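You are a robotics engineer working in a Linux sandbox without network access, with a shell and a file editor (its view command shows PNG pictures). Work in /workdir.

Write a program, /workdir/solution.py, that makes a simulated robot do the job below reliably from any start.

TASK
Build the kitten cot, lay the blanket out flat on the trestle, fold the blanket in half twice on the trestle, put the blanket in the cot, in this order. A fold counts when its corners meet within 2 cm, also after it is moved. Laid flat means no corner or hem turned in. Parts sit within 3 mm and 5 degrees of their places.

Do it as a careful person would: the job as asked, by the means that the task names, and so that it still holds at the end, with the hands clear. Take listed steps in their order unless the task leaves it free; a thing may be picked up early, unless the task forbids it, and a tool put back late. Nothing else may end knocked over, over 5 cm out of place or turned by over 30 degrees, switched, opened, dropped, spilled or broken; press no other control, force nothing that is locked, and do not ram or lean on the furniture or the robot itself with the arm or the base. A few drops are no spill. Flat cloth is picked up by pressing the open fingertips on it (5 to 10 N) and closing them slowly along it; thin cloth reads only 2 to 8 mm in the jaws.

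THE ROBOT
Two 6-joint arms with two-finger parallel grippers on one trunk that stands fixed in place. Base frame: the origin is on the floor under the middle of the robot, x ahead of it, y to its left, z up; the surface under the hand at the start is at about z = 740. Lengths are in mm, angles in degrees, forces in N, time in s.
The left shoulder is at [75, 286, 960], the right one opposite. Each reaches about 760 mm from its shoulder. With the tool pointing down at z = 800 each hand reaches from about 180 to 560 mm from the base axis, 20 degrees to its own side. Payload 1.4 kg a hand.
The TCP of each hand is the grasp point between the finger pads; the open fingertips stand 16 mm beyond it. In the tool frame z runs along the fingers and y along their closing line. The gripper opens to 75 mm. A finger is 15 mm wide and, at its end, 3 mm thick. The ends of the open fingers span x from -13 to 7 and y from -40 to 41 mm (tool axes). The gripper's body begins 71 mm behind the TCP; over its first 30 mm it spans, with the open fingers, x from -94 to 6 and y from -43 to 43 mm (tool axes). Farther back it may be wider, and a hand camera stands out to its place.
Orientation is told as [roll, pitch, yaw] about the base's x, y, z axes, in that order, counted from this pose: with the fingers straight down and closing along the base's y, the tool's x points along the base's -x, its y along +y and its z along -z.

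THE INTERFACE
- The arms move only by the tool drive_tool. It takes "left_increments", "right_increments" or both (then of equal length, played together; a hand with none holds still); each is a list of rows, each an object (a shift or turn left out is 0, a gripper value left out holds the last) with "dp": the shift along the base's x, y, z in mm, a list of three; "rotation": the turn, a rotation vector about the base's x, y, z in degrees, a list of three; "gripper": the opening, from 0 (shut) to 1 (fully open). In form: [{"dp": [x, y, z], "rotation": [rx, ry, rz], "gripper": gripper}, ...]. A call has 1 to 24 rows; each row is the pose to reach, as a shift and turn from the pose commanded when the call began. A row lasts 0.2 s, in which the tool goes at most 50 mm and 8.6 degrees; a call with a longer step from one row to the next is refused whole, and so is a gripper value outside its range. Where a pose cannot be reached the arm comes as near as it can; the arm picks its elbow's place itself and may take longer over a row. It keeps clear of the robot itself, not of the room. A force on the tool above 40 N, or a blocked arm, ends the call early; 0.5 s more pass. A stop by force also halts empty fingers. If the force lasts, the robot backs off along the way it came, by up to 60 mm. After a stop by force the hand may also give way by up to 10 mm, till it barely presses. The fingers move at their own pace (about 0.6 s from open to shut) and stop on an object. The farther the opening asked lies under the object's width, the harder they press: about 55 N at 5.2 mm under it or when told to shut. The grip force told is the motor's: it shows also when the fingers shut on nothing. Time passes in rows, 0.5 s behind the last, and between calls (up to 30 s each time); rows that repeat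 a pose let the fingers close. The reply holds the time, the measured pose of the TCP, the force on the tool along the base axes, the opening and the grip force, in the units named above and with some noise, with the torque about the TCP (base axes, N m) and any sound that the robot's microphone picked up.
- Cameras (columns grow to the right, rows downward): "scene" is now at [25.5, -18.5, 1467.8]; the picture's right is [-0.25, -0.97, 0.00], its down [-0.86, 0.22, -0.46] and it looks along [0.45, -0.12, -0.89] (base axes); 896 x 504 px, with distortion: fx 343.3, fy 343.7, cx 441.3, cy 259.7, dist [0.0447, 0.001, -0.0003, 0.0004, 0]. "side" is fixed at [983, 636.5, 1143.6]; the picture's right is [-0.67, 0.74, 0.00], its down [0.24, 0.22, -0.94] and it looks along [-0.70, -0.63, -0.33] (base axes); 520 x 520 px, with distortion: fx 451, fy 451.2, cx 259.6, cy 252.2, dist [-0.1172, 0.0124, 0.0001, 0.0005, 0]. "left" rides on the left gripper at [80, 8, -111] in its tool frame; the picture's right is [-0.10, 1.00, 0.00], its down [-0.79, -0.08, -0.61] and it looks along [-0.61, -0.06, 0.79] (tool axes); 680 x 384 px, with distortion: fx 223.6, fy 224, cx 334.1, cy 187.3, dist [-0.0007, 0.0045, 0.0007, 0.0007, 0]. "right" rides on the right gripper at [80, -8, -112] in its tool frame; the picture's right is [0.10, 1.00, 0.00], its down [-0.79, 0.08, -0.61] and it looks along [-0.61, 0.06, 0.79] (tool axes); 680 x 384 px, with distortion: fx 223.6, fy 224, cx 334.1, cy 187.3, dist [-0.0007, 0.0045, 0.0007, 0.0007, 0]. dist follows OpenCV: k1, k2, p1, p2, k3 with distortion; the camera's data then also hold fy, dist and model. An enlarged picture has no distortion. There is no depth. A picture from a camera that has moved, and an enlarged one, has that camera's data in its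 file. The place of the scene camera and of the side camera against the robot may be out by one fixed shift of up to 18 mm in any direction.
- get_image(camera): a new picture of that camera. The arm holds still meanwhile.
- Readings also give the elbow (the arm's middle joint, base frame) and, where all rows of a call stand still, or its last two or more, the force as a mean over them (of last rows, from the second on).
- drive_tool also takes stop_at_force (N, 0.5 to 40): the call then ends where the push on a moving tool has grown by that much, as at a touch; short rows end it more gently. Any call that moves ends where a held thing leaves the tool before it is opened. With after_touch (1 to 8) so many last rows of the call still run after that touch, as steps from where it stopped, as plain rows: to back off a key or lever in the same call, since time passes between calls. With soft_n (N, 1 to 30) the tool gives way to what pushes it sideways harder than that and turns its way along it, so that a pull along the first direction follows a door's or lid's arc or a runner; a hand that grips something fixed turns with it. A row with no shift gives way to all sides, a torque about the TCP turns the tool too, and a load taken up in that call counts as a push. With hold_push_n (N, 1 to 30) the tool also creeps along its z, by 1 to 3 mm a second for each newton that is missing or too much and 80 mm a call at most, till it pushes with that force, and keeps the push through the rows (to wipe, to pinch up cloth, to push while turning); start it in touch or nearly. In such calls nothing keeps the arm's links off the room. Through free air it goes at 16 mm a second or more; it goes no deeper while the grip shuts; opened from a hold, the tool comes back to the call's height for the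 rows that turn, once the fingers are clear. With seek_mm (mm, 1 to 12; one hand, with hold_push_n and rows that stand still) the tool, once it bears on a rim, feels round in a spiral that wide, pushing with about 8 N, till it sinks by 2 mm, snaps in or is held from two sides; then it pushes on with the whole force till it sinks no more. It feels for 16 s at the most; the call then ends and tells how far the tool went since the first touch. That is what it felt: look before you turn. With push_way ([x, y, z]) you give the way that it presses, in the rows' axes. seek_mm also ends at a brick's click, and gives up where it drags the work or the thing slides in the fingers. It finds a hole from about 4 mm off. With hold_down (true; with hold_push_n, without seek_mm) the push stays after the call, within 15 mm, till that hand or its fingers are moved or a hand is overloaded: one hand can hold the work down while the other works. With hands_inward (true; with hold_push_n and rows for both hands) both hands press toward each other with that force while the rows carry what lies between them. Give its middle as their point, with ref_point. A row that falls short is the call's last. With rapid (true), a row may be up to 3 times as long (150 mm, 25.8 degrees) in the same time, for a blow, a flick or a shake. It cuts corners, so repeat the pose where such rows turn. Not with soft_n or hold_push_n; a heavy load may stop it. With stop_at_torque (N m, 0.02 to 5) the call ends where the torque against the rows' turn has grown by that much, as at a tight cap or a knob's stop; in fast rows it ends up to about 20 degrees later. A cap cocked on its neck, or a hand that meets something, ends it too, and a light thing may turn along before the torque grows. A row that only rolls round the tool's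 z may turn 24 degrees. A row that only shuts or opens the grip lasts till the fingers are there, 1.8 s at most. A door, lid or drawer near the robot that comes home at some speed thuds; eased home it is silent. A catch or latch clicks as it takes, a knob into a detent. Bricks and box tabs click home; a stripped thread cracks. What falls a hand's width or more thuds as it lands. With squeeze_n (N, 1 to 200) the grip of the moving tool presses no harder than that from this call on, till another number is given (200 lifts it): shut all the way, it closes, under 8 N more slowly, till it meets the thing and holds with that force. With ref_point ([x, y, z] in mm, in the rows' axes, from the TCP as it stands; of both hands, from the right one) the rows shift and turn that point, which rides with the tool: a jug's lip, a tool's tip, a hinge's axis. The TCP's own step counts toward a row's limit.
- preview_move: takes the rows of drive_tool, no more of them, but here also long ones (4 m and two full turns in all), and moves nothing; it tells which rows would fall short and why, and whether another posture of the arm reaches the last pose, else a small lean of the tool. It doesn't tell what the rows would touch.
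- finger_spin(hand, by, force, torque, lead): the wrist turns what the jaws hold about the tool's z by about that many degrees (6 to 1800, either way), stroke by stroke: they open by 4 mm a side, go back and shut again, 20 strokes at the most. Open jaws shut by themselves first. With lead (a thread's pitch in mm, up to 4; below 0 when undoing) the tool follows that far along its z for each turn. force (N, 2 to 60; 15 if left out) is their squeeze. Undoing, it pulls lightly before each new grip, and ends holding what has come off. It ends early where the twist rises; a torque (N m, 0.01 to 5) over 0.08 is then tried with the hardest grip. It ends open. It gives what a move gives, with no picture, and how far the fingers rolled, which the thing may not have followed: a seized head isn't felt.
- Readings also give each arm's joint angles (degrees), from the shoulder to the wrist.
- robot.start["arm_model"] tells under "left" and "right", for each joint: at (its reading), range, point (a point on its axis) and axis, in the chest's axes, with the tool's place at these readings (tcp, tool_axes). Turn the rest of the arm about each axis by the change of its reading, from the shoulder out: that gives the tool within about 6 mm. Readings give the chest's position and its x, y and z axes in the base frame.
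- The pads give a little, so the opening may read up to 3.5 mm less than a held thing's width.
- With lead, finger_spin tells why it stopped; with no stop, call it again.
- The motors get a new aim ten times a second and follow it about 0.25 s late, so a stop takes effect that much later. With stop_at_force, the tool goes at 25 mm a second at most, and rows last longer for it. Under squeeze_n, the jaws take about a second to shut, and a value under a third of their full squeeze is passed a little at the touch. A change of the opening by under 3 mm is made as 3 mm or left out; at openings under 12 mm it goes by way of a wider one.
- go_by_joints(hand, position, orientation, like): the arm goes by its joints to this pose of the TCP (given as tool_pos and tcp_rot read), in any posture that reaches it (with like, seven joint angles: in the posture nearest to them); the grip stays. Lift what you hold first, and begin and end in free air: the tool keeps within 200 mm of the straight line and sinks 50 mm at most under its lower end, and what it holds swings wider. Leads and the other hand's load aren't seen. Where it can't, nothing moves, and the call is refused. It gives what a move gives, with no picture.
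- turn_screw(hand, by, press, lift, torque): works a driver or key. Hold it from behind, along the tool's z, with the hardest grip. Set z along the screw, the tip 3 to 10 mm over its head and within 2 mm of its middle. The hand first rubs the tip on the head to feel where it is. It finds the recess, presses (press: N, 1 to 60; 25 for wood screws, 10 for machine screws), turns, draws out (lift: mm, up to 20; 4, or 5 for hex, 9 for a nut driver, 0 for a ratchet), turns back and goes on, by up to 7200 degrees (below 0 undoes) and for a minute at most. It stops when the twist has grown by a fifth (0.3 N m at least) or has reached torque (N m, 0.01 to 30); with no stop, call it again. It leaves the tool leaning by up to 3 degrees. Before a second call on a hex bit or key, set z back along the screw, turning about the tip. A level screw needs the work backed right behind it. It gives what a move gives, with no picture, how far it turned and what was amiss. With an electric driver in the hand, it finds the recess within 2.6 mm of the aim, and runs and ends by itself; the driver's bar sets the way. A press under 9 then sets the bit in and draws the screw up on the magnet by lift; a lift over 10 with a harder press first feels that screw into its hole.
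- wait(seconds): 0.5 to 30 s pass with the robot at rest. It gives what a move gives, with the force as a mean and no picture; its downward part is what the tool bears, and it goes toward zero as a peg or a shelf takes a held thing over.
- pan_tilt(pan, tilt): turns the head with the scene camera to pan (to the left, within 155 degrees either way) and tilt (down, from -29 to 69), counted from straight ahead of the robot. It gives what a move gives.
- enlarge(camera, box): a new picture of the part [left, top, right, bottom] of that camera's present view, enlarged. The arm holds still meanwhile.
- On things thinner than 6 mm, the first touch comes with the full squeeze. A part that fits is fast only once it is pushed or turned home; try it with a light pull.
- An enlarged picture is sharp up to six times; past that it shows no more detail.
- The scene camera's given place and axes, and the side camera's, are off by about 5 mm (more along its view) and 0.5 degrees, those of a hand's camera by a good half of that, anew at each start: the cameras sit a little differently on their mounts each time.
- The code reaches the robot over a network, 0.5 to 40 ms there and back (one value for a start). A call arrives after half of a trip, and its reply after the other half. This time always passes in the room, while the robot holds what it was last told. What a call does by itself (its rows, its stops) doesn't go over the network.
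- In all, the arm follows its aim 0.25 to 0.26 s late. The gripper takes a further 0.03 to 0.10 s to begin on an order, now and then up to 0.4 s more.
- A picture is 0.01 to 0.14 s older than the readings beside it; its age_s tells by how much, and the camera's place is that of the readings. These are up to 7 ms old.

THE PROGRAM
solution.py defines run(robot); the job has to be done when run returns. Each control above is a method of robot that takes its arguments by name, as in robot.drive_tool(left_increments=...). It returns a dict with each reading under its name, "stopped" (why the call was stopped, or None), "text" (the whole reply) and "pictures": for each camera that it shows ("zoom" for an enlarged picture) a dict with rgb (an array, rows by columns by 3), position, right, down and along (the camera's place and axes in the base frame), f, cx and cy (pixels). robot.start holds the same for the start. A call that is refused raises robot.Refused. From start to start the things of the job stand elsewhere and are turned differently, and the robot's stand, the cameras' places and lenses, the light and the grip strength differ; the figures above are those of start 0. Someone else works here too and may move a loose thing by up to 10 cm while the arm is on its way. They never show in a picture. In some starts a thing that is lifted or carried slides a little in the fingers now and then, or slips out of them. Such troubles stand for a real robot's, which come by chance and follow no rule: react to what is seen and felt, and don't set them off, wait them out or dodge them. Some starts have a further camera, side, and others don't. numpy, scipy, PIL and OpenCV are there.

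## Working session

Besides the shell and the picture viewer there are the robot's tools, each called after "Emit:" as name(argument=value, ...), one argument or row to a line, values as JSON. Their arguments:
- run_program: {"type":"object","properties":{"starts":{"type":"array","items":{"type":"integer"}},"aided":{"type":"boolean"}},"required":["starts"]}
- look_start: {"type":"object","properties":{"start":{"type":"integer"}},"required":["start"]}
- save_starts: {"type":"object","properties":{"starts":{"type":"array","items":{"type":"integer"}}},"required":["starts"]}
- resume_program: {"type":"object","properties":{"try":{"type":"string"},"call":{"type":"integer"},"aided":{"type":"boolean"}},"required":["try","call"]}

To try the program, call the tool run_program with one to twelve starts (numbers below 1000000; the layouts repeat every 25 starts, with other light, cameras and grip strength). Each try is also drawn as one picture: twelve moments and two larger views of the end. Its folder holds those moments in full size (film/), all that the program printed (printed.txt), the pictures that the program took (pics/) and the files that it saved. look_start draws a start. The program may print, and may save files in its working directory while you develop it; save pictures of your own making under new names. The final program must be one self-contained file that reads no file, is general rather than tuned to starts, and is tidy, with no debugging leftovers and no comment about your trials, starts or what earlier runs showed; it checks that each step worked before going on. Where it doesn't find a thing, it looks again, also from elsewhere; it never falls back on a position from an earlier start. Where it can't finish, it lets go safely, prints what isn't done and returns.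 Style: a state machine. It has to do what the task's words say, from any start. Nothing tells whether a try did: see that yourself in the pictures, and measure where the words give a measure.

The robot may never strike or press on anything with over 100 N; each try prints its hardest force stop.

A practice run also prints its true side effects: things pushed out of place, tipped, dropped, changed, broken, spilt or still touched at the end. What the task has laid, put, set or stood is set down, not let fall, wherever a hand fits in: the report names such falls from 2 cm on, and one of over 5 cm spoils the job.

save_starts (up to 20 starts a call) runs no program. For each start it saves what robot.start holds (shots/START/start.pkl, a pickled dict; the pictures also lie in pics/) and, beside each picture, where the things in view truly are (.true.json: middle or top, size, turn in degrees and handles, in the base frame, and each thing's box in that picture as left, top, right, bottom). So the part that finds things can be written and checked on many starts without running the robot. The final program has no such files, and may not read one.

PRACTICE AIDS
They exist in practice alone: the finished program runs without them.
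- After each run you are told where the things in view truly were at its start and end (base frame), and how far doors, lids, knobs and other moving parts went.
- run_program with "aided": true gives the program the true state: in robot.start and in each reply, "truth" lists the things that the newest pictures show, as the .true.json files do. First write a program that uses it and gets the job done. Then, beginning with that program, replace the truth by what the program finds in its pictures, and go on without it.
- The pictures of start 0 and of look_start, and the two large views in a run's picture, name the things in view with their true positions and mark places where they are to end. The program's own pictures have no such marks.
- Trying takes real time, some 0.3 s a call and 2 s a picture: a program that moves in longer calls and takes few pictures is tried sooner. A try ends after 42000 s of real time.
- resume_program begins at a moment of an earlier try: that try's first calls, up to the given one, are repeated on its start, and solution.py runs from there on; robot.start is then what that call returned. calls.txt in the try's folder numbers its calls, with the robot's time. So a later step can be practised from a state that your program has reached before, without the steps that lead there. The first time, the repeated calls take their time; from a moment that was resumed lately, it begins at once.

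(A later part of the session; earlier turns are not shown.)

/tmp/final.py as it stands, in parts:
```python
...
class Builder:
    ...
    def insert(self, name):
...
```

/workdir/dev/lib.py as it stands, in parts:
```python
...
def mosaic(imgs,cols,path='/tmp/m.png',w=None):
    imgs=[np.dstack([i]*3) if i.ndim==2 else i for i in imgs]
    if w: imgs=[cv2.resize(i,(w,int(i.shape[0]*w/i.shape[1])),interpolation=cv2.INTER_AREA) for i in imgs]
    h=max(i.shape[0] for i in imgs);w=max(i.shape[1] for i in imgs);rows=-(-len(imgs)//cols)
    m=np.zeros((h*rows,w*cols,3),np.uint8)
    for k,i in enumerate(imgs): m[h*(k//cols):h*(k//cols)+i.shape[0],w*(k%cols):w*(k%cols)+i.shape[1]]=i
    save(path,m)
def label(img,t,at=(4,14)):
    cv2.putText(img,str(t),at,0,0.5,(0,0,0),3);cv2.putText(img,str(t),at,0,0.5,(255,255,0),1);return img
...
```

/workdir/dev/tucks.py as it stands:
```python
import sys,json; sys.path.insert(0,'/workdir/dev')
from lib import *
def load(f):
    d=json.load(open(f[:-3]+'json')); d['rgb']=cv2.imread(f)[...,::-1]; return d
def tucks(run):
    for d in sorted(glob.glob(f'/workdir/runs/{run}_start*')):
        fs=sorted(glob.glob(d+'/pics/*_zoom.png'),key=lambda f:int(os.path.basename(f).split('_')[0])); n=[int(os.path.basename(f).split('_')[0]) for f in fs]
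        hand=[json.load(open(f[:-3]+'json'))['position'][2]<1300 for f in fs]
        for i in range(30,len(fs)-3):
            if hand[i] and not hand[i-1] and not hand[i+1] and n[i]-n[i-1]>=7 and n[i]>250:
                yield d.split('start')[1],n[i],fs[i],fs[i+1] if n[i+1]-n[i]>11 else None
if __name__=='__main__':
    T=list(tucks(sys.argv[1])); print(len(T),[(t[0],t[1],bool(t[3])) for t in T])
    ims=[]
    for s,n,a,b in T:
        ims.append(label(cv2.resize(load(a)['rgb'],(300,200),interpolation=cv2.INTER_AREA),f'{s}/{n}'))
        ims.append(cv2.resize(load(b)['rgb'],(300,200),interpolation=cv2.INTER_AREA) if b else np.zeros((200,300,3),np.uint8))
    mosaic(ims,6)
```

```bash
cd /workdir && cat src/h_cloth.py
```

```text
# ---------------------------------------------------------------- handling the blanket

LONG, SHORT = 520.0, 380.0
DIAGONAL = np.hypot(LONG, SHORT)
HEM = np.r_[block((-SHORT / 2, SHORT / 2), np.linspace(-LONG / 2, LONG / 2, 19), [0]),
            block(np.linspace(-SHORT / 2, SHORT / 2, 14), (-LONG / 2, -LONG / 3, LONG / 3, LONG / 2), [0])]
P = dict(mu=0.2, scoop=57, rise=15, step=7, floor=10, press=8, tension=12)


def trailing(length, laid, friction=0.3):
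    """How far beyond a cloth's free end, and how high, it is held so that a part of it lies taut."""
    pull, hanging = friction * laid + 1e-3, length - laid
    return laid + pull * np.arcsinh(hanging / pull), np.hypot(hanging, pull) - pull


class Nip:
    """Where the fingers are to meet on the cloth, and from how far before and beyond that point along a heading.

    The finger beyond stands higher by a step, on the layers that the finger before is to scoop off the trestle.
    """

    flips = 0, 1

    def __init__(self, point, closing, before, beyond=0.0, care=(1, 0.7, 4), step=0.0, level=TABLE_Z):
        self.point, self.closing, self.care, self.step = at_height(point, level), closing, care, step
        self.opening, self.back, self.up = before + beyond, (before - beyond) / 2, 2 + 0.8 * step * before / (before + beyond)

    def facing(self, way):
        """Counts the closing line from that end which is nearer to a heading, so that the cloth isn't twisted."""
        if abs(wrap(self.closing - way)) > 90:
            self.closing, self.back, self.step = self.closing + 180, -self.back, -self.step
        return self

    def nod(self, opening):
        return np.degrees(np.arcsin(self.step / max(opening, abs(self.step) + P["floor"])))

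    def stations(self):
        """Above the cloth, open on it, and shut."""
        first, last = self.nod(self.opening), self.nod(0)
        return [Station(self.point + 85 * EZ, self.closing, first, (0.4, 0.2, 0.4), FREE, self.opening, 6, self.back, drop=60),
                Station(self.point + self.up * EZ, self.closing, first, self.care, pinching(first), self.opening, 4, self.back, 0),
                Station(self.point + self.up * EZ, self.closing, last, self.care, pinching(last), 20, 2, self.back / 2, 0, flips=self.flips)]

    def shutting(self, start, end, share):
        """The hand's pose, between the open and the shut one, when the jaws have gone a share of their way."""
        first, now, last = (self.nod(opening * self.opening) for opening in (1, 1 - share, 0))
        pose, follow = (blend(start, end, (now - first) / (last - first)), (1.1, 1.1, 0.5)) if self.step else (start, 0.5)
        return shift(tip(start) + (self.point - tip(start)) * follow * share - tip(pose)) @ pose


def apex(rim, inward):
    """The middle of the tips that stick out at a corner of an outline."""
    along, across, _ = (rim @ turn(EZ, inward)).T
    across = across[along < along.min() + 20]
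    return turn(EZ, inward) @ (along.min(), across.min() + np.ptp(across) / 2, TABLE_Z)


def corner_nip(point, inward, depth=44, **options):
    return Nip(point + depth * toward(inward), inward, depth + 14, **options)


def approaches(nips, later):
    return {hand: nip.stations() + (later[hand] if later else []) for hand, nip in nips.items()}


class Cloth:
    """Pinches, carries and lays the blanket."""

    def __init__(self, rig, scene):
        self.rig, self.scene = rig, scene
        self.flips, self.spot, self.run_up, self.pinning = {}, None, 0.0, False

    def at(self, away, left, up=0.0):
        return apply(self.spot, (away, left, up))

    def local(self, points):
        return apply(inverse(self.spot), points)

    def way(self, degrees=0.0):
        return heading(self.spot[:3, 0]) + degrees

    def choose_spot(self, **moved):
        """Picks the place for the flat blanket: clear of the edges and of the things, in sight and near."""
        scene, eye = self.scene, self.rig.view.eye
        spots = scene.table @ np.concatenate([frame(turn(EZ, yaw), block(np.arange(-190, -60, 6), np.arange(-130, 260, 10), [0]))
                                              for yaw in range(-12, 13, 3)])
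        points = apply(spots, HEM)
        edges = (scene.table_size / 2 + 5 - np.abs(apply(inverse(scene.table), points)[..., :2])).min(-1)
        over_beam = eye + (points - eye) * (eye[2] - 899) / (eye[2] - TABLE_Z)
        rooms = np.min([edges, scene.body.distance(over_beam - 30 * EZ) - 5, scene.room(points, **dict(moved, cot=None, rack=None)),
                        scene.room(points, **dict(moved, leaflet=None)) - 12], -1)
        scores = -(np.maximum(32 - rooms, 0) ** 2).sum(0) / 20 - 0.15 * norm(spots[:, :2, 3] - (250, -20))
        self.spot = spots[np.argmax(scores)]
        if max(norm(self.at(0, side * LONG / 2)[:2] - ARM_BASE[hand][:2]) for hand, side in SIDE.items()) > 580:
            raise Trouble("the trestle has no room for it within both hands' reach")
        self.run_up = max(far for far in range(0, 61, 5)
                          if not far or scene.room(apply(self.spot, HEM[HEM[:, 0] > 150] + far * EX), **moved).min() > 3)
        trace("spot", self.spot[:3, 3], self.way(), rooms[:, np.argmax(scores)], self.run_up)

    def look(self, region=None):
        if region is None:
            region = apply(self.spot, HEM * (1.1, 1.1, 1))
        self.scene.expect_blanket(region)
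        self.scene.step_aside([hand for hand in HANDS if hand not in self.flips], region)
        outline = self.scene.find_blanket()
        trace("blanket", outline.area / LONG / SHORT, outline=outline)
        return outline

    def plan(self, stations, flips=None):
        cost, paths, flips = plan_paths(self.rig, stations, self.scene.boxes("table", "blanket"), flips,
                                        any(hand not in stations for hand in self.flips))
        if not np.isfinite(cost):
            raise Trouble("the blanket is out of reach")
        for hand in paths:
            if OTHER[hand] not in {**paths, **self.flips} and not self.pinning:
                self.scene.make_way(hand, paths[hand])
        return paths, flips

    def effort(self, nips, later=None):
        return plan_paths(self.rig, approaches(nips, later), self.scene.boxes("table", "blanket"), None,
                          any(hand not in nips for hand in self.flips))[0]

    @contextlib.contextmanager
    def pinned(self, hand, point, way):
        """Holds the cloth down at a point meanwhile, with the shut fingers of a hand that leans toward a heading."""
        rig, offsets = self.rig, [(0, 0, 80), (0, 0, 45), (0, 0, 12), (60, 0, 100)] @ turn(EZ, way).T
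        stations = [Station(point + offset, way, -36, (1, 1, 2), margin=2, give=0, flips=(1,)) for offset in offsets]
        above, near, down, clear = self.plan({hand: stations})[0][hand]
        rig.travel({hand: above}, self.scene.boxes(), {hand: 0}, more=True)
        rig.move({hand: near})
        free = rig.sag([hand])
        rig.move({hand: down}, bias=free, pace=0.4, more=True)
        rig.stay([hand], bias={hand: free[hand] + rig.lean(hand, -7 * EZ)}, rows=2, more=True)
        self.pinning = True
        try:
            yield
        finally:
            self.pinning = False
        rig.move({hand: [shift(30 * EZ) @ rig.pose(hand), clear]}, bias=free)

    def take(self, nips, later=None):
        if not self.pinch(nips, later):
            raise Trouble("the fingers got no good hold of the blanket")

    def pinch(self, nips, later=None):
        """Presses the open fingertips on the cloth, closes them slowly and lifts; later are stations to go on to."""
        rig = self.rig
        paths, flips = self.plan(approaches(nips, later))
        downs = {hand: path[1] for hand, path in paths.items()}
        rig.travel({hand: path[0] for hand, path in paths.items()}, self.scene.boxes(),
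                   {hand: nip.opening for hand, nip in nips.items()}, more=True)
        rig.move({hand: shift(22 * EZ) @ pose for hand, pose in downs.items()})
        rig.move(downs, bias=rig.sag(nips), more=True)
        free = {hand: rig.bias[hand] for hand in nips}

        def pressing():
            return {hand: free[hand] + rig.lean(hand, -P["press"] * EZ) for hand in nips}

        rig.stay(nips, bias=pressing(), rows=2)
        trace("pressed", [(tip(rig.pose(h)) - tip(rig.goal[h]), rig.goal[h][:3, 2]) for h in nips], peek=(self, nips))
        with contextlib.suppress(Stopped):
            for shares in itertools.pairwise(np.linspace(0, 1, 5)):
                rig.move({hand: nip.shutting(*paths[hand][1:3], shares[1]) for hand, nip in nips.items()},
                         {hand: nip.opening * np.subtract(1, shares) for hand, nip in nips.items()},
                         bias=pressing(), rows=2, more=shares[1] < 1)
                trace("closing", peek=(self, nips), quiet=not PEEK)
        with contextlib.suppress(Stopped):
            if any(rig.opening[hand] for hand in nips):
                rig.stay(nips, dict.fromkeys(nips, 0))
        with contextlib.suppress(Stopped):
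            rig.move({hand: shift(45 * EZ) @ rig.goal[hand] for hand in nips}, bias=free, pace=0.5)
        trace("pinched", [(h[0], rig.gap(h), (tip(rig.pose(h)) - nips[h].point).astype(int)) for h in nips], grips=(rig, nips))
        self.flips.update({hand: flips[hand] for hand in nips if 0.8 < rig.gap(hand) < 35 and not rig.opening[hand]})
        return all(hand in self.flips for hand in nips)

    def carry(self, stations, **options):
        self.rig.move(self.plan(stations, self.flips)[0], **options)
        if not options.get("more") and any(self.rig.gap(hand) < 0.8 for hand in stations):
            raise Trouble("the blanket slipped out")

    def line(self, course, **options):
        """Stations for both hands from rows of (away, span, up)."""
        return {hand: [Station(self.at(away, SIDE[hand] * span / 2, up), self.way(), **options)
                       for away, span, up in course] for hand in HANDS}

    def span(self):
        return norm(tip(self.rig.pose("left")) - tip(self.rig.pose("right")))

    def stretch(self):
        """Lifts the blanket and parts the hands until it is taut between them; gives their distance."""
        rig = self.rig
        self.carry(self.line([(20, 300, 220), (0, max(self.span(), 350), 425)][int(self.span() > 300):]), pace=0.6)
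        while True:
            across = tip(rig.goal["left"]) - tip(rig.goal["right"])
            if norm(across) > min(self.span() + 22, DIAGONAL):
                trace("taut", norm(across), self.span())
                return self.span()
            rig.move({hand: shift(20 * SIDE[hand] * unit(across)) @ rig.goal[hand] for hand in HANDS})

    def lay(self, hem, span, hanging):
        """Sets the hanging cloth's end down so far away, and draws the hands back and down to the near side of its place.

        The end keeps its curl and would turn under, so it is first trailed over the trestle to bend it outward.
        """
        rig, near = self.rig, max(14 - SHORT / 2, 73 - self.scene.body.distance(self.at(0, 0, 120)))
        trail = [trailing(hanging, share * hanging, P["mu"]) for share in (0.01, 0.1, 0.3, 0.45, 0.6, 0.75)]
        course = [(hem - 60, hanging + 45), (hem - 110, hanging), (hem - 110 - trail[2][0], trail[2][1])]
        course += [(hem - 110, hanging + 15), (hem, hanging + 20)] + [(hem - back, up) for back, up in trail if hem - back > near]
        course += [(max(hem - hanging - 60, near), 10)] * int(hem - near > hanging - 30)
        paths = self.plan({hand: [Station(self.at(away, side * span / 2, up), self.way(-30 * side * (up < 100)), 15 * (up < 100),
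                                          (0.3, 0.3, 0.3), opening=20, margin=12 if up > 100 else 4)
                                  for away, up in course] for hand, side in SIDE.items()}, self.flips)[0]
        rig.move({hand: path[0] for hand, path in paths.items()}, pace=0.4)
        rig.stay(paths, bias=rig.sag(paths, 0.7), rows=2, more=True)
        rig.move({hand: path[1:3] for hand, path in paths.items()}, pace=0.7)
        rig.move({hand: path[3:5] for hand, path in paths.items()}, pace=0.4)
        rig.move({hand: path[5:] for hand, path in paths.items()}, pace=0.5)
        trace("laid", [tip(self.rig.pose(h)).astype(int) for h in HANDS], hem, [self.local(tip(p[4])).astype(int) for p in paths.values()])

    def lower(self, paths, yielding):
        """Follows both hands' paths in stages; yielding tells by what share each gives way to the taut hem between them."""
        rig, eased = self.rig, np.zeros(3)
        for part in (slice(0, 1), slice(1, 3), slice(3, None), slice(-1, None)):
            across = tip(rig.goal["left"]) - tip(rig.goal["right"])
            eased += max(norm(across) - self.span() - 5, 0) * unit(across)
            with contextlib.suppress(Short):
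                rig.move({hand: shift(-SIDE[hand] * yielding[hand] * eased) @ path[part] for hand, path in paths.items()}, pace=0.35)
        trace("eased", eased)
        with contextlib.suppress(Short):
            rig.settle(HANDS, 4, 1)

    def let_go(self, strokes):
        """Opens hands and smooths the cloth out with them, each by a stroke."""
        rig, stations = self.rig, {}
        flips = {hand: self.flips[hand] for hand in strokes}
        for hand, stroke in strokes.items():
            closing, point = heading(rig.goal[hand][:3, 1]) + 180 * flips[hand], tip(rig.goal[hand])
            stations[hand] = [Station(point + share * stroke + up * EZ, closing, care=(0.4, 0.15, 0.15), opening=30, margin=2)
                              for share, up in ((1, 0), (1, 45), (0.6, 110))]
        paths = self.plan(stations, flips)[0]
        with contextlib.suppress(Stopped):
            rig.move({hand: shift(unit(stroke)) @ rig.goal[hand] for hand, stroke in strokes.items()}, dict.fromkeys(strokes, 13), rows=2)
        rig.move({hand: shift(9 * unit(stroke)) @ rig.goal[hand] for hand, stroke in strokes.items()},
                 dict.fromkeys(strokes, (13, 30, 30)), rows=4, more=True)
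        self.flips = {hand: flip for hand, flip in self.flips.items() if hand not in strokes}
        rig.move(paths, pace=0.5)

    def put_down(self):
        """Lowers what the hands still hold of the blanket onto the trestle, and takes them off it."""
        rig = self.rig
        self.flips = {hand: flip for hand, flip in self.flips.items() if 0.8 < rig.gap(hand) < 20}
        with contextlib.suppress(Trouble):
            if self.flips:
                height = max(tip(rig.goal[hand])[2] for hand in self.flips) - TABLE_Z
                if height > 70:
                    stations = self.line([(20, 260, max(height, 150)), (-90, 260, 60)])
                    self.carry({hand: stations[hand] for hand in self.flips}, pace=0.5, more=True)
                rig.move({hand: shift(np.clip(17 - height, -28, 0) * EZ) @ rig.goal[hand] for hand in self.flips}, pace=0.3, more=True)
                self.let_go({hand: 15 * toward(heading(tip(rig.goal[hand]) - self.scene.heap[0][:3, 3])) for hand in self.flips})
        self.flips = {}
        for hand in HANDS:
            with contextlib.suppress(Trouble):
                rig.stay([hand], {hand: 40}, rows=3, more=True)
                rig.move({hand: shift(max(TABLE_Z + 90 - tip(rig.goal[hand])[2], 0) * EZ) @ rig.goal[hand]}, bias=unbiased([hand]))

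    def nips(self, tips):
        return {hand: corner_nip(t.point, t.inward).facing(self.way()) for hand, t in tips.items()}

    def within_reach(self, choices):
        """The first of some choices of tips, by hand, that can be pinched; None if none can."""
        return next((tips for tips in choices if self.scene.room([t.point for t in tips.values()]).min() > 0
                     and self.effort(self.nips(tips)) < 25), None)

    def grab(self, tips, stirred=False):
        """Pinches up a tip of the outline with each hand named; where the cloth was stirred it looks for that tip anew."""
        for attempt in range(3):
            if attempt or stirred:
                seen = self.look().tips()
                tips = {hand: min(seen, key=lambda t: norm(t.point - old.point) - 40 * t.score)
                        for hand, old in tips.items() if hand not in self.flips}
            if self.pinch(self.nips(tips), None if self.flips else self.line([(100, LONG, 400)])):
                return
        raise Trouble("the fingers got no hold of the blanket")


class Spreader:
    """Lays the blanket out flat."""

    def __init__(self, cloth):
        self.cloth, self.rig, self.scene = cloth, cloth.rig, cloth.scene
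        self.rng = np.random.default_rng(0)

    def trail(self, hand, length):
        """Hangs the blanket from one hand and draws it aside, so that a corner that hangs so low lies in the open."""
        cloth, side = self.cloth, SIDE[hand]
        points = [at_height((tip(self.rig.goal[hand]) + cloth.at(-50, -150 * side)) / 2, TABLE_Z + 300)]
        points += [cloth.at(away, side * (aside * length - 145), up * length) for away, aside, up in
                   ((-80, 0, 0.83), (-80, 0, 1.06), (-70, 0.01, 1), (0, 0.41, 0.6), (30, 0.69, 0.59))]
        path = cloth.plan({hand: [Station(point, cloth.way(), care=(0.1, 0.15, 0.15)) for point in points]}, cloth.flips)[0][hand]
        self.rig.move({hand: path[:3]}, pace=0.6)
        self.rig.move({hand: path[3:]}, pace=0.4)

    def take_top_layer(self, outline, way):
        """Pinches the blanket inside its outline, far out toward a heading, also in the cot; gives the hand that holds it."""
        cloth, scene, rim = self.cloth, self.scene, outline.points[:, :2].astype(np.float32)
        points = np.array([point for point in self.rng.uniform(outline.points.min(0), outline.points.max(0), (3000, 3))
                           if cv2.pointPolygonTest(rim, point[:2], True) > 28])
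        points = points[np.argsort(-points @ toward(way))]
        on_table, in_cot = (outline.picture.raised(points, TABLE_Z + floor + 20) - 15 * EZ for floor in (0, COT_FLOOR))
        points = np.r_[on_table[scene.room(on_table) > 30], in_cot[scene.room(in_cot) < -45]]
        for point in points[(np.linspace(0, 0.95, 12) ** 3 * len(points)).astype(int)]:
            hand = min(HANDS, key=lambda hand: norm(point - ARM_BASE[hand]))
            nips = {hand: Nip(point, way, 22, 22, care=(0.2, 0.7, 4), level=point[2]).facing(cloth.way())}
            if cloth.effort(nips) < 15 and cloth.pinch(nips):
                return hand
        raise Trouble("the fingers got no hold of the blanket")

    def take_by_the_tail(self, outline, inside):
        """Takes the blanket up with one hand, and its lowest corner with the other, which it names."""
        cloth = self.cloth
        tips = sorted(outline.tips(), key=lambda t: -norm(t.point - outline.points.mean(0)) - 200 * (t.score > 0.6)
                      - 3 * min(t.point[0] - 225, 0))
        first = not inside and cloth.within_reach({hand: t} for t in tips for hand in HANDS[::1 if cloth.local(t.point)[1] > 100 else -1])
        if first:
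            cloth.grab(first)
        hand = min(first) if first else self.take_top_layer(outline, cloth.way(-45))
        for length in (630, 420):
            self.trail(hand, length)
            with contextlib.suppress(Unseen):
                tips = sorted(cloth.look().tips(), key=lambda t: -t.point @ toward(cloth.way(-100 * SIDE[hand])) - 80 * t.score)
                tail = cloth.within_reach({OTHER[hand]: t} for t in tips[:3])
                if tail:
                    cloth.grab(tail)
                    return OTHER[hand]
        raise Trouble("no corner of the blanket is within reach")

    def long_edges(self, tips, score=0.15):
        """The pairs of tips, by hand, that look like the ends of a long edge, the best first."""
        pairs = [(a, b) for a, b in itertools.permutations(tips, 2) if min(a.score, b.score) >= score
                 and LONG - 70 < norm(a.point - b.point) < LONG + 25 and (a.point - b.point) @ self.cloth.spot[:3, 1] > 400]
        pairs.sort(key=lambda pair: max(LONG - 15 - norm(pair[0].point - pair[1].point), 0) / 20
                   - sum(t.score + self.cloth.local(t.point)[0] / 400 for t in pair))
        return [dict(zip(HANDS, pair)) for pair in pairs]

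    def trade(self, outline, tips, newer, doubt):
        """Gives up a hold for the free corner from which a long hem runs to the other hand; names the hand that does so.

        doubt tells how much it counts against a trade that it gives up the newer hold, for the cloth twists about the older one.
        """
        cloth, holds = self.cloth, {hand: tip(self.rig.pose(hand)) for hand in HANDS}
        high = holds[newer][2] > TABLE_Z + 60

        def merit(hand, corner):
            hold = holds[OTHER[hand]]
            return (4 * max(outline.hem(corner.point, hold), high) + 1.5 * min(corner.score / 0.4, 1) - 4 * (corner.score < 0.04)
                    - np.interp(norm(corner.point - hold), (380, 450, 520, 600), (1, 0, 0, 1)) * (1.2 if high else 4.5)
                    - doubt * (hand == newer))

        choices = sorted(itertools.product(HANDS, tips), key=lambda choice: -merit(*choice))
        choice = cloth.within_reach({hand: corner} for hand, corner in choices[:4])
        if not choice:
            raise Trouble("no corner of the blanket is within reach")
        hand, = choice
        trace("trade", hand, choice[hand].point, choice[hand].score, merit(hand, choice[hand]))
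        cloth.let_go({hand: 15 * toward(cloth.way(135 * SIDE[hand]))})
        cloth.grab(choice, high)
        return hand

    def lay_out(self, newer):
        """Lays the blanket down from both hands until they hold a long edge and it lies taut before them."""
        cloth, traders = self.cloth, [None, newer]
        for _ in range(7):
            span = cloth.stretch()
            hanging = np.interp(span, (400, 425, 520, 620), (500, 345, 391, 320))
            beyond = cloth.run_up if 425 < span < 520 else min(450 - cloth.spot[0, 3], cloth.run_up, 50)
            cloth.lay(SHORT / 2 + beyond, min(span + P["tension"], LONG + 20), hanging)
            outline, near = cloth.look(), cloth.local(tip(self.rig.goal["left"]))[0]
            if span > 425 and outline.area > 0.54 * LONG * SHORT:
                return cloth.let_go({hand: 15 * toward(cloth.way(135 * SIDE[hand])) for hand in HANDS})
            traders.append(self.trade(outline, [t for t in outline.tips() if cloth.local(t.point)[0] > near + 110], traders[-1],
                                      6 if traders[-1] == traders[-2] else 0.1 if span > 590 else 2))
        raise Trouble("no long edge of the blanket was found")

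    def spread(self, outline, afresh):
        """One round of laying the blanket out; afresh, it trusts no tip of the outline to be a single corner."""
        edge = not afresh and self.cloth.within_reach(self.long_edges(outline.tips(), 0.15 * (outline.area < 0.72 * LONG * SHORT))[:5])
        if edge:
            self.cloth.grab(edge)
        self.lay_out("left" if edge else self.take_by_the_tail(outline, afresh))
```

```bash
cd /workdir && cat dev/lib.py | head -60; cat > dev/lastc.py <<'E'
import sys,json; sys.path.insert(0,'/workdir/dev')
from tucks import *
def handpics(d):
    fs=sorted(glob.glob(d+'/pics/*_zoom.png'),key=lambda f:int(os.path.basename(f).split('_')[0]))
    return [(int(os.path.basename(f).split('_')[0]),f) for f in fs if json.load(open(f[:-3]+'json'))['position'][2]<1300]
if __name__=='__main__':
    ims=[]
    for s in sys.argv[1:]:
        d=glob.glob(f'/workdir/runs/13[67]_start{s}')[0]
        H=handpics(d)[-7:]
        print(s,[n for n,f in H])
        for n,f in [H[i] for i in (0,1,2,4,5)]:
            ims.append(label(cv2.resize(load(f)['rgb'],(380,290),interpolation=cv2.INTER_AREA),f'{s}/{n}'))
    mosaic(ims,5)
E
python3 dev/lastc.py 839484 127979 133627 131871
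```

```text
import glob,json,os,sys,pickle,time
for _f in sorted(glob.glob('/workdir/src/*.py')):
    exec(compile(open(_f).read(),_f,'exec'))
from PIL import Image
np.set_printoptions(precision=1,suppress=True,linewidth=170)
def load(path):
    d=json.load(open(path[:-4]+'.json')); d['rgb']=np.array(Image.open(path).convert('RGB'))
    p=Picture(d); p.path=path; return p
def save(path,img): Image.fromarray(np.asarray(img).astype(np.uint8)).save(path)
def mosaic(imgs,cols,path='/tmp/m.png',w=None):
    imgs=[np.dstack([i]*3) if i.ndim==2 else i for i in imgs]
    if w: imgs=[cv2.resize(i,(w,int(i.shape[0]*w/i.shape[1])),interpolation=cv2.INTER_AREA) for i in imgs]
    h=max(i.shape[0] for i in imgs);w=max(i.shape[1] for i in imgs);rows=-(-len(imgs)//cols)
    m=np.zeros((h*rows,w*cols,3),np.uint8)
    for k,i in enumerate(imgs): m[h*(k//cols):h*(k//cols)+i.shape[0],w*(k%cols):w*(k%cols)+i.shape[1]]=i
    save(path,m)
def label(img,t,at=(4,14)):
    cv2.putText(img,str(t),at,0,0.5,(0,0,0),3);cv2.putText(img,str(t),at,0,0.5,(255,255,0),1);return img
def truth(s):
    d={}
    for s2 in (s%25,s%25+25):
        for f in glob.glob(f'/workdir/shots/{s2}/pics/*.true.json'):
            for o in json.load(open(f))['things']: d[o['name']]=o
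    return d
import re
def start_no(): return int(re.search(r'start(\d+)',os.getcwd()).group(1))
def log(*a):
    with open('log.txt','a') as f: f.write(' '.join(map(str,a))+'\n')
class Spy:
    """dev wrapper: logs every call and keeps truth"""
    def __init__(s,robot):
        s._r=robot; s.start=robot.start; s.Refused=robot.Refused; s.T={o['name']:o for o in robot.start.get('truth',[])}; s.n=0; s.t0=time.time()
        s.f=open('calls.pkl','wb'); SPY[0]=s; s.t=0; pickle.dump(robot.start,open('start.pkl','wb')); open('src.txt','w').write(''.join(open(f).read() for f in sorted(glob.glob('/workdir/src/*.py'))))
    def __getattr__(s,name):
        def call(**k):
            r=getattr(s._r,name)(**k); s.n+=1; s.t=r.get('t',s.t)
            s.T.update({o['name']:o for o in r.get('truth',[])})
            pickle.dump((s.n,name,k,{a:b for a,b in r.items() if a!='pictures'},time.time()-s.t0),s.f); s.f.flush()
            extra=[l for l in r['text'].split('\n') if not re.match(r'(t:|left_|right_|chest|head pan|taken|\S+ joints allow|[\d.]+ times|stops so far)',l)]
            if extra or r['stopped']: log('   #',s.n,name,r.get('t'),extra)
            return r
        return call
def box(c,size,yaw=0):
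    return np.array([np.array(c)+turn(EZ,yaw)@(np.array(s)*size/2) for s in itertools.product((-1,1),repeat=3)])
def calls(d):
    out=[];f=open(d+'/calls.pkl','rb')
    try:
        while True: out.append(pickle.load(f))
    except Exception: return out
def pic(d):
    p=Picture.__new__(Picture); p.__dict__=dict(d); p.rgb=p.rgb.astype(np.float32); return p
def draw(p,parts,pose,img=None,col=(255,255,0),covers=()):
    img=u8(p) if img is None else img
    for u in outline(p,parts,pose,covers)[1]: cv2.circle(img,tuple((u*16).astype(int)),12,col,-1,cv2.LINE_AA,4)
    return img

def u8(p): return np.clip(p.rgb,0,255).astype(np.uint8)
SPY=[None]; _k=[0]
def fmt(x):
    if isinstance(x,(float,np.floating)): return f'{x:.2f}'
839484 [1266, 1268, 1290, 1292, 1328, 1344, 1346]
127979 [1293, 1295, 1317, 1319, 1355, 1371, 1373]
133627 [533, 536, 559, 561, 598, 615, 617]
131871 [1293, 1296, 1319, 1323, 1350, 1366, 1368]
```

```bash
cd /workdir && sed -n 60,140p dev/lib.py
```

```text
    if isinstance(x,(float,np.floating)): return f'{x:.2f}'
    return str(x)
LEAN=[False]
def trace(*a,show=None,img=None,outline=None,hands=(),board=None,pose=None,keep=None,quiet=False,grips=None,stage=None,job=None,peek=None,tuck=None,flap=None,marked=None,keep_at=None,state=None,corners=None):
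    s=SPY[0]
    if quiet: return
    if s is None: print(*map(fmt,a)); return
    tag=''
    if LEAN[0]: stage=tuck=grips=peek=state=keep_at=None; hands=()
    if keep is not None and KEEP[0]:
        pk=lambda p: {**p.__dict__,'rgb':u8(p)}
        pickle.dump(([pk(p) for p in keep[0]],*keep[1:],dict(s.T)),open(f'k{s.n:03d}.pkl','wb'))
    if board and s.T:
        if pose is None: s.get_image(camera='scene')
        if board in s.T:
            o=s.T[board]; c=s.T['kitten cot'] if 'kitten cot' in s.T else s.T['cot']; C=frame(turn(EZ,c['yaw']),at_height(c.get('centre',c.get('top')),740)); mid=(0,0,o['size'][2]/2)
            t=apply(inverse(C),o['centre'])
            if pose is None: a+=('TRUE',t-apply(SEATS[board],mid),wrap(o['yaw']-c['yaw']),o['tilt'])
            else: a+=('ERR',apply(pose,mid)-t,wrap(heading(pose[:3,0])-o['yaw']+c['yaw']))
    if corners:
        p,W,K=corners; im=np.ascontiguousarray(np.clip(255*(sample(p.rgb,p.pixels(W))/255)**0.55,0,255).astype(np.uint8)); B=np.array([W[0,1]-W[0,0],W[1,0]-W[0,0]])*9
        for q in K: cv2.drawMarker(im,tuple(int(v) for v in B@(q-W[0,0])),(0,0,0),cv2.MARKER_TILTED_CROSS,8,2)
        C=np.array(s.T['blanket']['own_corners'],float) if s.T else np.zeros((0,3)); C=C[norm((C-W[150,150])[:,:2])<110]
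        for q in C: cv2.circle(im,tuple(int(v) for v in B@(p.raised(q[None],W[0,0,2])[0]-W[0,0])),3,(255,255,0),1)
        tr=norm((C[:,None]-C)[...,:2]).max() if len(C) else 0; a+=('TRUE',tr,len(C),'slant',(p.eye-W[150,150])[:2]/(p.eye-W[0,0])[2]); img=label(im,f'{start_no()}/{s.n} {norm(K[:,None]-K).max():.0f}/{tr:.0f}')
        pickle.dump(({**p.__dict__,'rgb':u8(p)},W[::245,::245],C),open(f'q{s.n:04d}.pkl','wb'))
    if outline is not None:
        img=show_outline(outline,s.T); pickle.dump((s.n,outline.points,s.T.get('blanket')),open(f'o{s.n:03d}.pkl','wb'))
    if stage:
        c,f=stage; p=c.rig.close_up(np.array([e+turn(EZ,f.way)@v for e in f.ends.values() for v in block((50,-f.length/2-50),(-40,40),[0])]),0); C=np.array(s.T['blanket']['own_corners'],float)-c.off; A=turn(EZ,f.way); tips={h:tip(c.rig.pose(h)) for h in HANDS}
        pickle.dump(({**p.__dict__,'rgb':u8(p)},C,f,tips,{h:c.rig.joints(h) for h in HANDS}),open(f's{s.n:03d}.pkl','wb')); i=lambda v:np.round(v).astype(int).tolist()
        for h in HANDS:
            near=C[np.abs((C-f.ends[h])@A[:,1])<90]; near=near[np.argsort(near[:,2])]
            a+=(h[0],'tip',i((tips[h]-f.ends[h])@A),'off',i((tips[h]-tip(c.rig.goal[h]))@A),'z',c.rig.goal[h][:3,2]@A,'C',i((near-f.ends[h])@A))
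        img=cv2.resize(u8(p),(p.size[0]*400//p.size[1],400),interpolation=cv2.INTER_AREA)
    if job:
        j,st=job; c=j.cloth; tag={'FOLD_ONCE':'FLAT','CHECK_HALF':'1','CHECK_QUARTER':'2','CHECK_BED':'COT','WITHDRAW':'COT'}.get(st.name)
        if tag and not j.setbacks[st]:
            try: fold_state(c,c.look(apply(j.scene.cot,COT_RIM)) if tag=='COT' else j.outline,tag)
            except Exception as e: why(e)
        tag=''; checkpoint(j.rig,j,st)
        if st.name in VARY: vary(VARY[st.name])
        if st.name in HALT or s.t>CAP[0]+200 and st.name!='CHECK_BED' or s.t>CAP[0] and st.name in('SPREAD','PASS_BOARD','FETCH_BOARD'): raise SystemError('halt')
    if peek and PEEK:
        c,nips=peek; rig=c.rig
        while rig.queue: rig._send({})
        h=PEEK[0]; n=nips[h]; PEEK[1].append(np.concatenate([cv2.resize(u8(rig.close_up(n.point+block((-45,55),(-65,65),[15]),0)),(360,280),interpolation=cv2.INTER_AREA),cv2.resize(np.asarray(s.enlarge(camera=h,box=[250,130,430,270])['pictures']['zoom']['rgb']).astype(np.uint8),(360,280))])); C=np.array(s.T['blanket']['own_corners'],float)[c.ids][[1,0,3,2]]; A=turn(EZ,n.closing)
        a=(a[0],rig.gap(h),'tips',((apply(rig.pose(h),TIP+np.outer((-.5,.5),EY)*rig.gap(h))-n.point)@A).round().astype(int).tolist(),'C',((C-n.point)@A).astype(int).tolist())
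    if flap:
        f,h,o,hold=flap; A=turn(EZ,f.way); L=(o.points-hold)@A; sd=f.sides[h]; bare=sample(colour_masks(o.picture)['green'].astype(np.float32),o.picture.pixels(o.points+6*o.outward))>.5; ok=bare&(o.outward@A[:,1]*sd>.8)
        a+=('tip',((hold-f.starts[h])@A).round().astype(int).tolist(),'hem',[int(np.median(L[m,1])*sd) if m.any() else None for r in (50,90,130) for m in [ok&(abs(L[:,0]-r)<15)]])
    if tuck:
        c=tuck; at=(tip(c.rig.pose('left'))+tip(c.rig.pose('right')))/2; at=at_height(at,(at[2]+760)/2); img=cv2.resize(u8(c.rig.close_up(at+block((-190,190),(-190,190),[0]),0)),(460,400),interpolation=cv2.INTER_AREA)
        if 'side' in s.start['pictures'] and VERBOSE[0]: img=np.concatenate([img,side_view(at,230,200,(460,400))])
        C=np.array(s.T['blanket']['own_corners'],float)[c.ids][[1,0,3,2]]; a+=((C-at_height(C[0],740)).astype(int).tolist(),'max',int(max(norm((p-q)[:2]) for p in C for q in C)),'span',c.span(),norm(tip(c.rig.goal['left'])-tip(c.rig.goal['right'])),[c.rig.gap(h) for h in HANDS])
    if marked:
        p,pts=marked; im=u8(p); [cv2.circle(im,tuple(u.astype(int)),1,(255,255,0),-1) for u in p.pixels(pts)]; im=cv2.resize(im,(im.shape[1]*400//im.shape[0],400),interpolation=cv2.INTER_AREA); img=im if img is None else np.concatenate([img,im],1)
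    if grips:
        rig,nips=grips; ims=[cv2.resize(np.asarray(s.enlarge(camera=h,box=[250,130,430,270])['pictures']['zoom']['rgb']).astype(np.uint8),(360,280)) for h in nips]; img=np.concatenate(ims,1)
        if 'blanket' in s.T:
            C=np.array(s.T['blanket']['own_corners'])
            for h,n in nips.items():
                d=C-tip(rig.pose(h)); d=d[np.argsort(norm(d))]; d=d[norm(d)<max(norm(d[0])+1,70)]; a+=('CORNER',(d@turn(EZ,n.closing+180*(n.back<0))).astype(int).tolist())
    if hands and VERBOSE[0]:
        ims=[np.asarray(s.get_image(camera=h)['pictures'][h]['rgb']).astype(np.uint8) for h in hands if h in s.start['pictures']]
        ims=[cv2.resize(i[120:384,190:490],(575,506),interpolation=cv2.INTER_CUBIC) if i.shape[0]==384 else cv2.resize(i,(506,506)) if i.shape[0]==520 else cv2.resize(i[:,150:750],(600,506)) for i in ims]
        img=np.concatenate(ims,1)
    if (outline is not None or hands) and 'blanket' in s.T: a=a+('TRUE',np.array(s.T['blanket']['own_corners']).astype(int).tolist(),s.T['blanket'].get('lies_open'))
    if state:
        c=state[0]; c.rig.close_up(apply(c.scene.cot,COT_RIM),0); C=np.array(s.T['blanket']['own_corners'],float)[c.ids][[1,0,3,2]]; v=c.scene.cot[:3,1]*np.sign(c.scene.cot[0,1]); A=np.array([np.cross(v,EZ),v,EZ]).T
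        log('FOLD'+state[1],*((C[1:]-at_height(C[0],740))@A).round().astype(int).tolist(),'max',int(max(norm((p-q)[:2]) for p in C for q in C)))
    if keep_at: checkpoint(keep_at[0].rig,*keep_at)
    if show is not None or img is not None:
        _k[0]+=1; tag=f'd{_k[0]:03d}_{a[0]}.jpg'.replace(' ','_'); Image.fromarray(draw(*show) if img is None else img).save(tag,quality=88)
    log(f'[{s.n} t={s.t} r={time.time()-s.t0:.0f}]',*map(fmt,a),tag)
def show_outline(o,T=None,marks=()):
    p=o.picture; im=u8(p)
    for u in p.pixels(o.points[::2]): cv2.circle(im,tuple((u*16).astype(int)),10,(255,255,0),-1,cv2.LINE_AA,4)
    for t in o.tips():
        u=p.pixels(t.point); cv2.circle(im,tuple(u.astype(int)),5,(0,255,255),1); label(im,f'{t.score:.2f}',tuple(p.pixels(t.point-22*toward(t.inward)).astype(int)-(14,-4)))
    if T is not None and 'blanket' in T:
```

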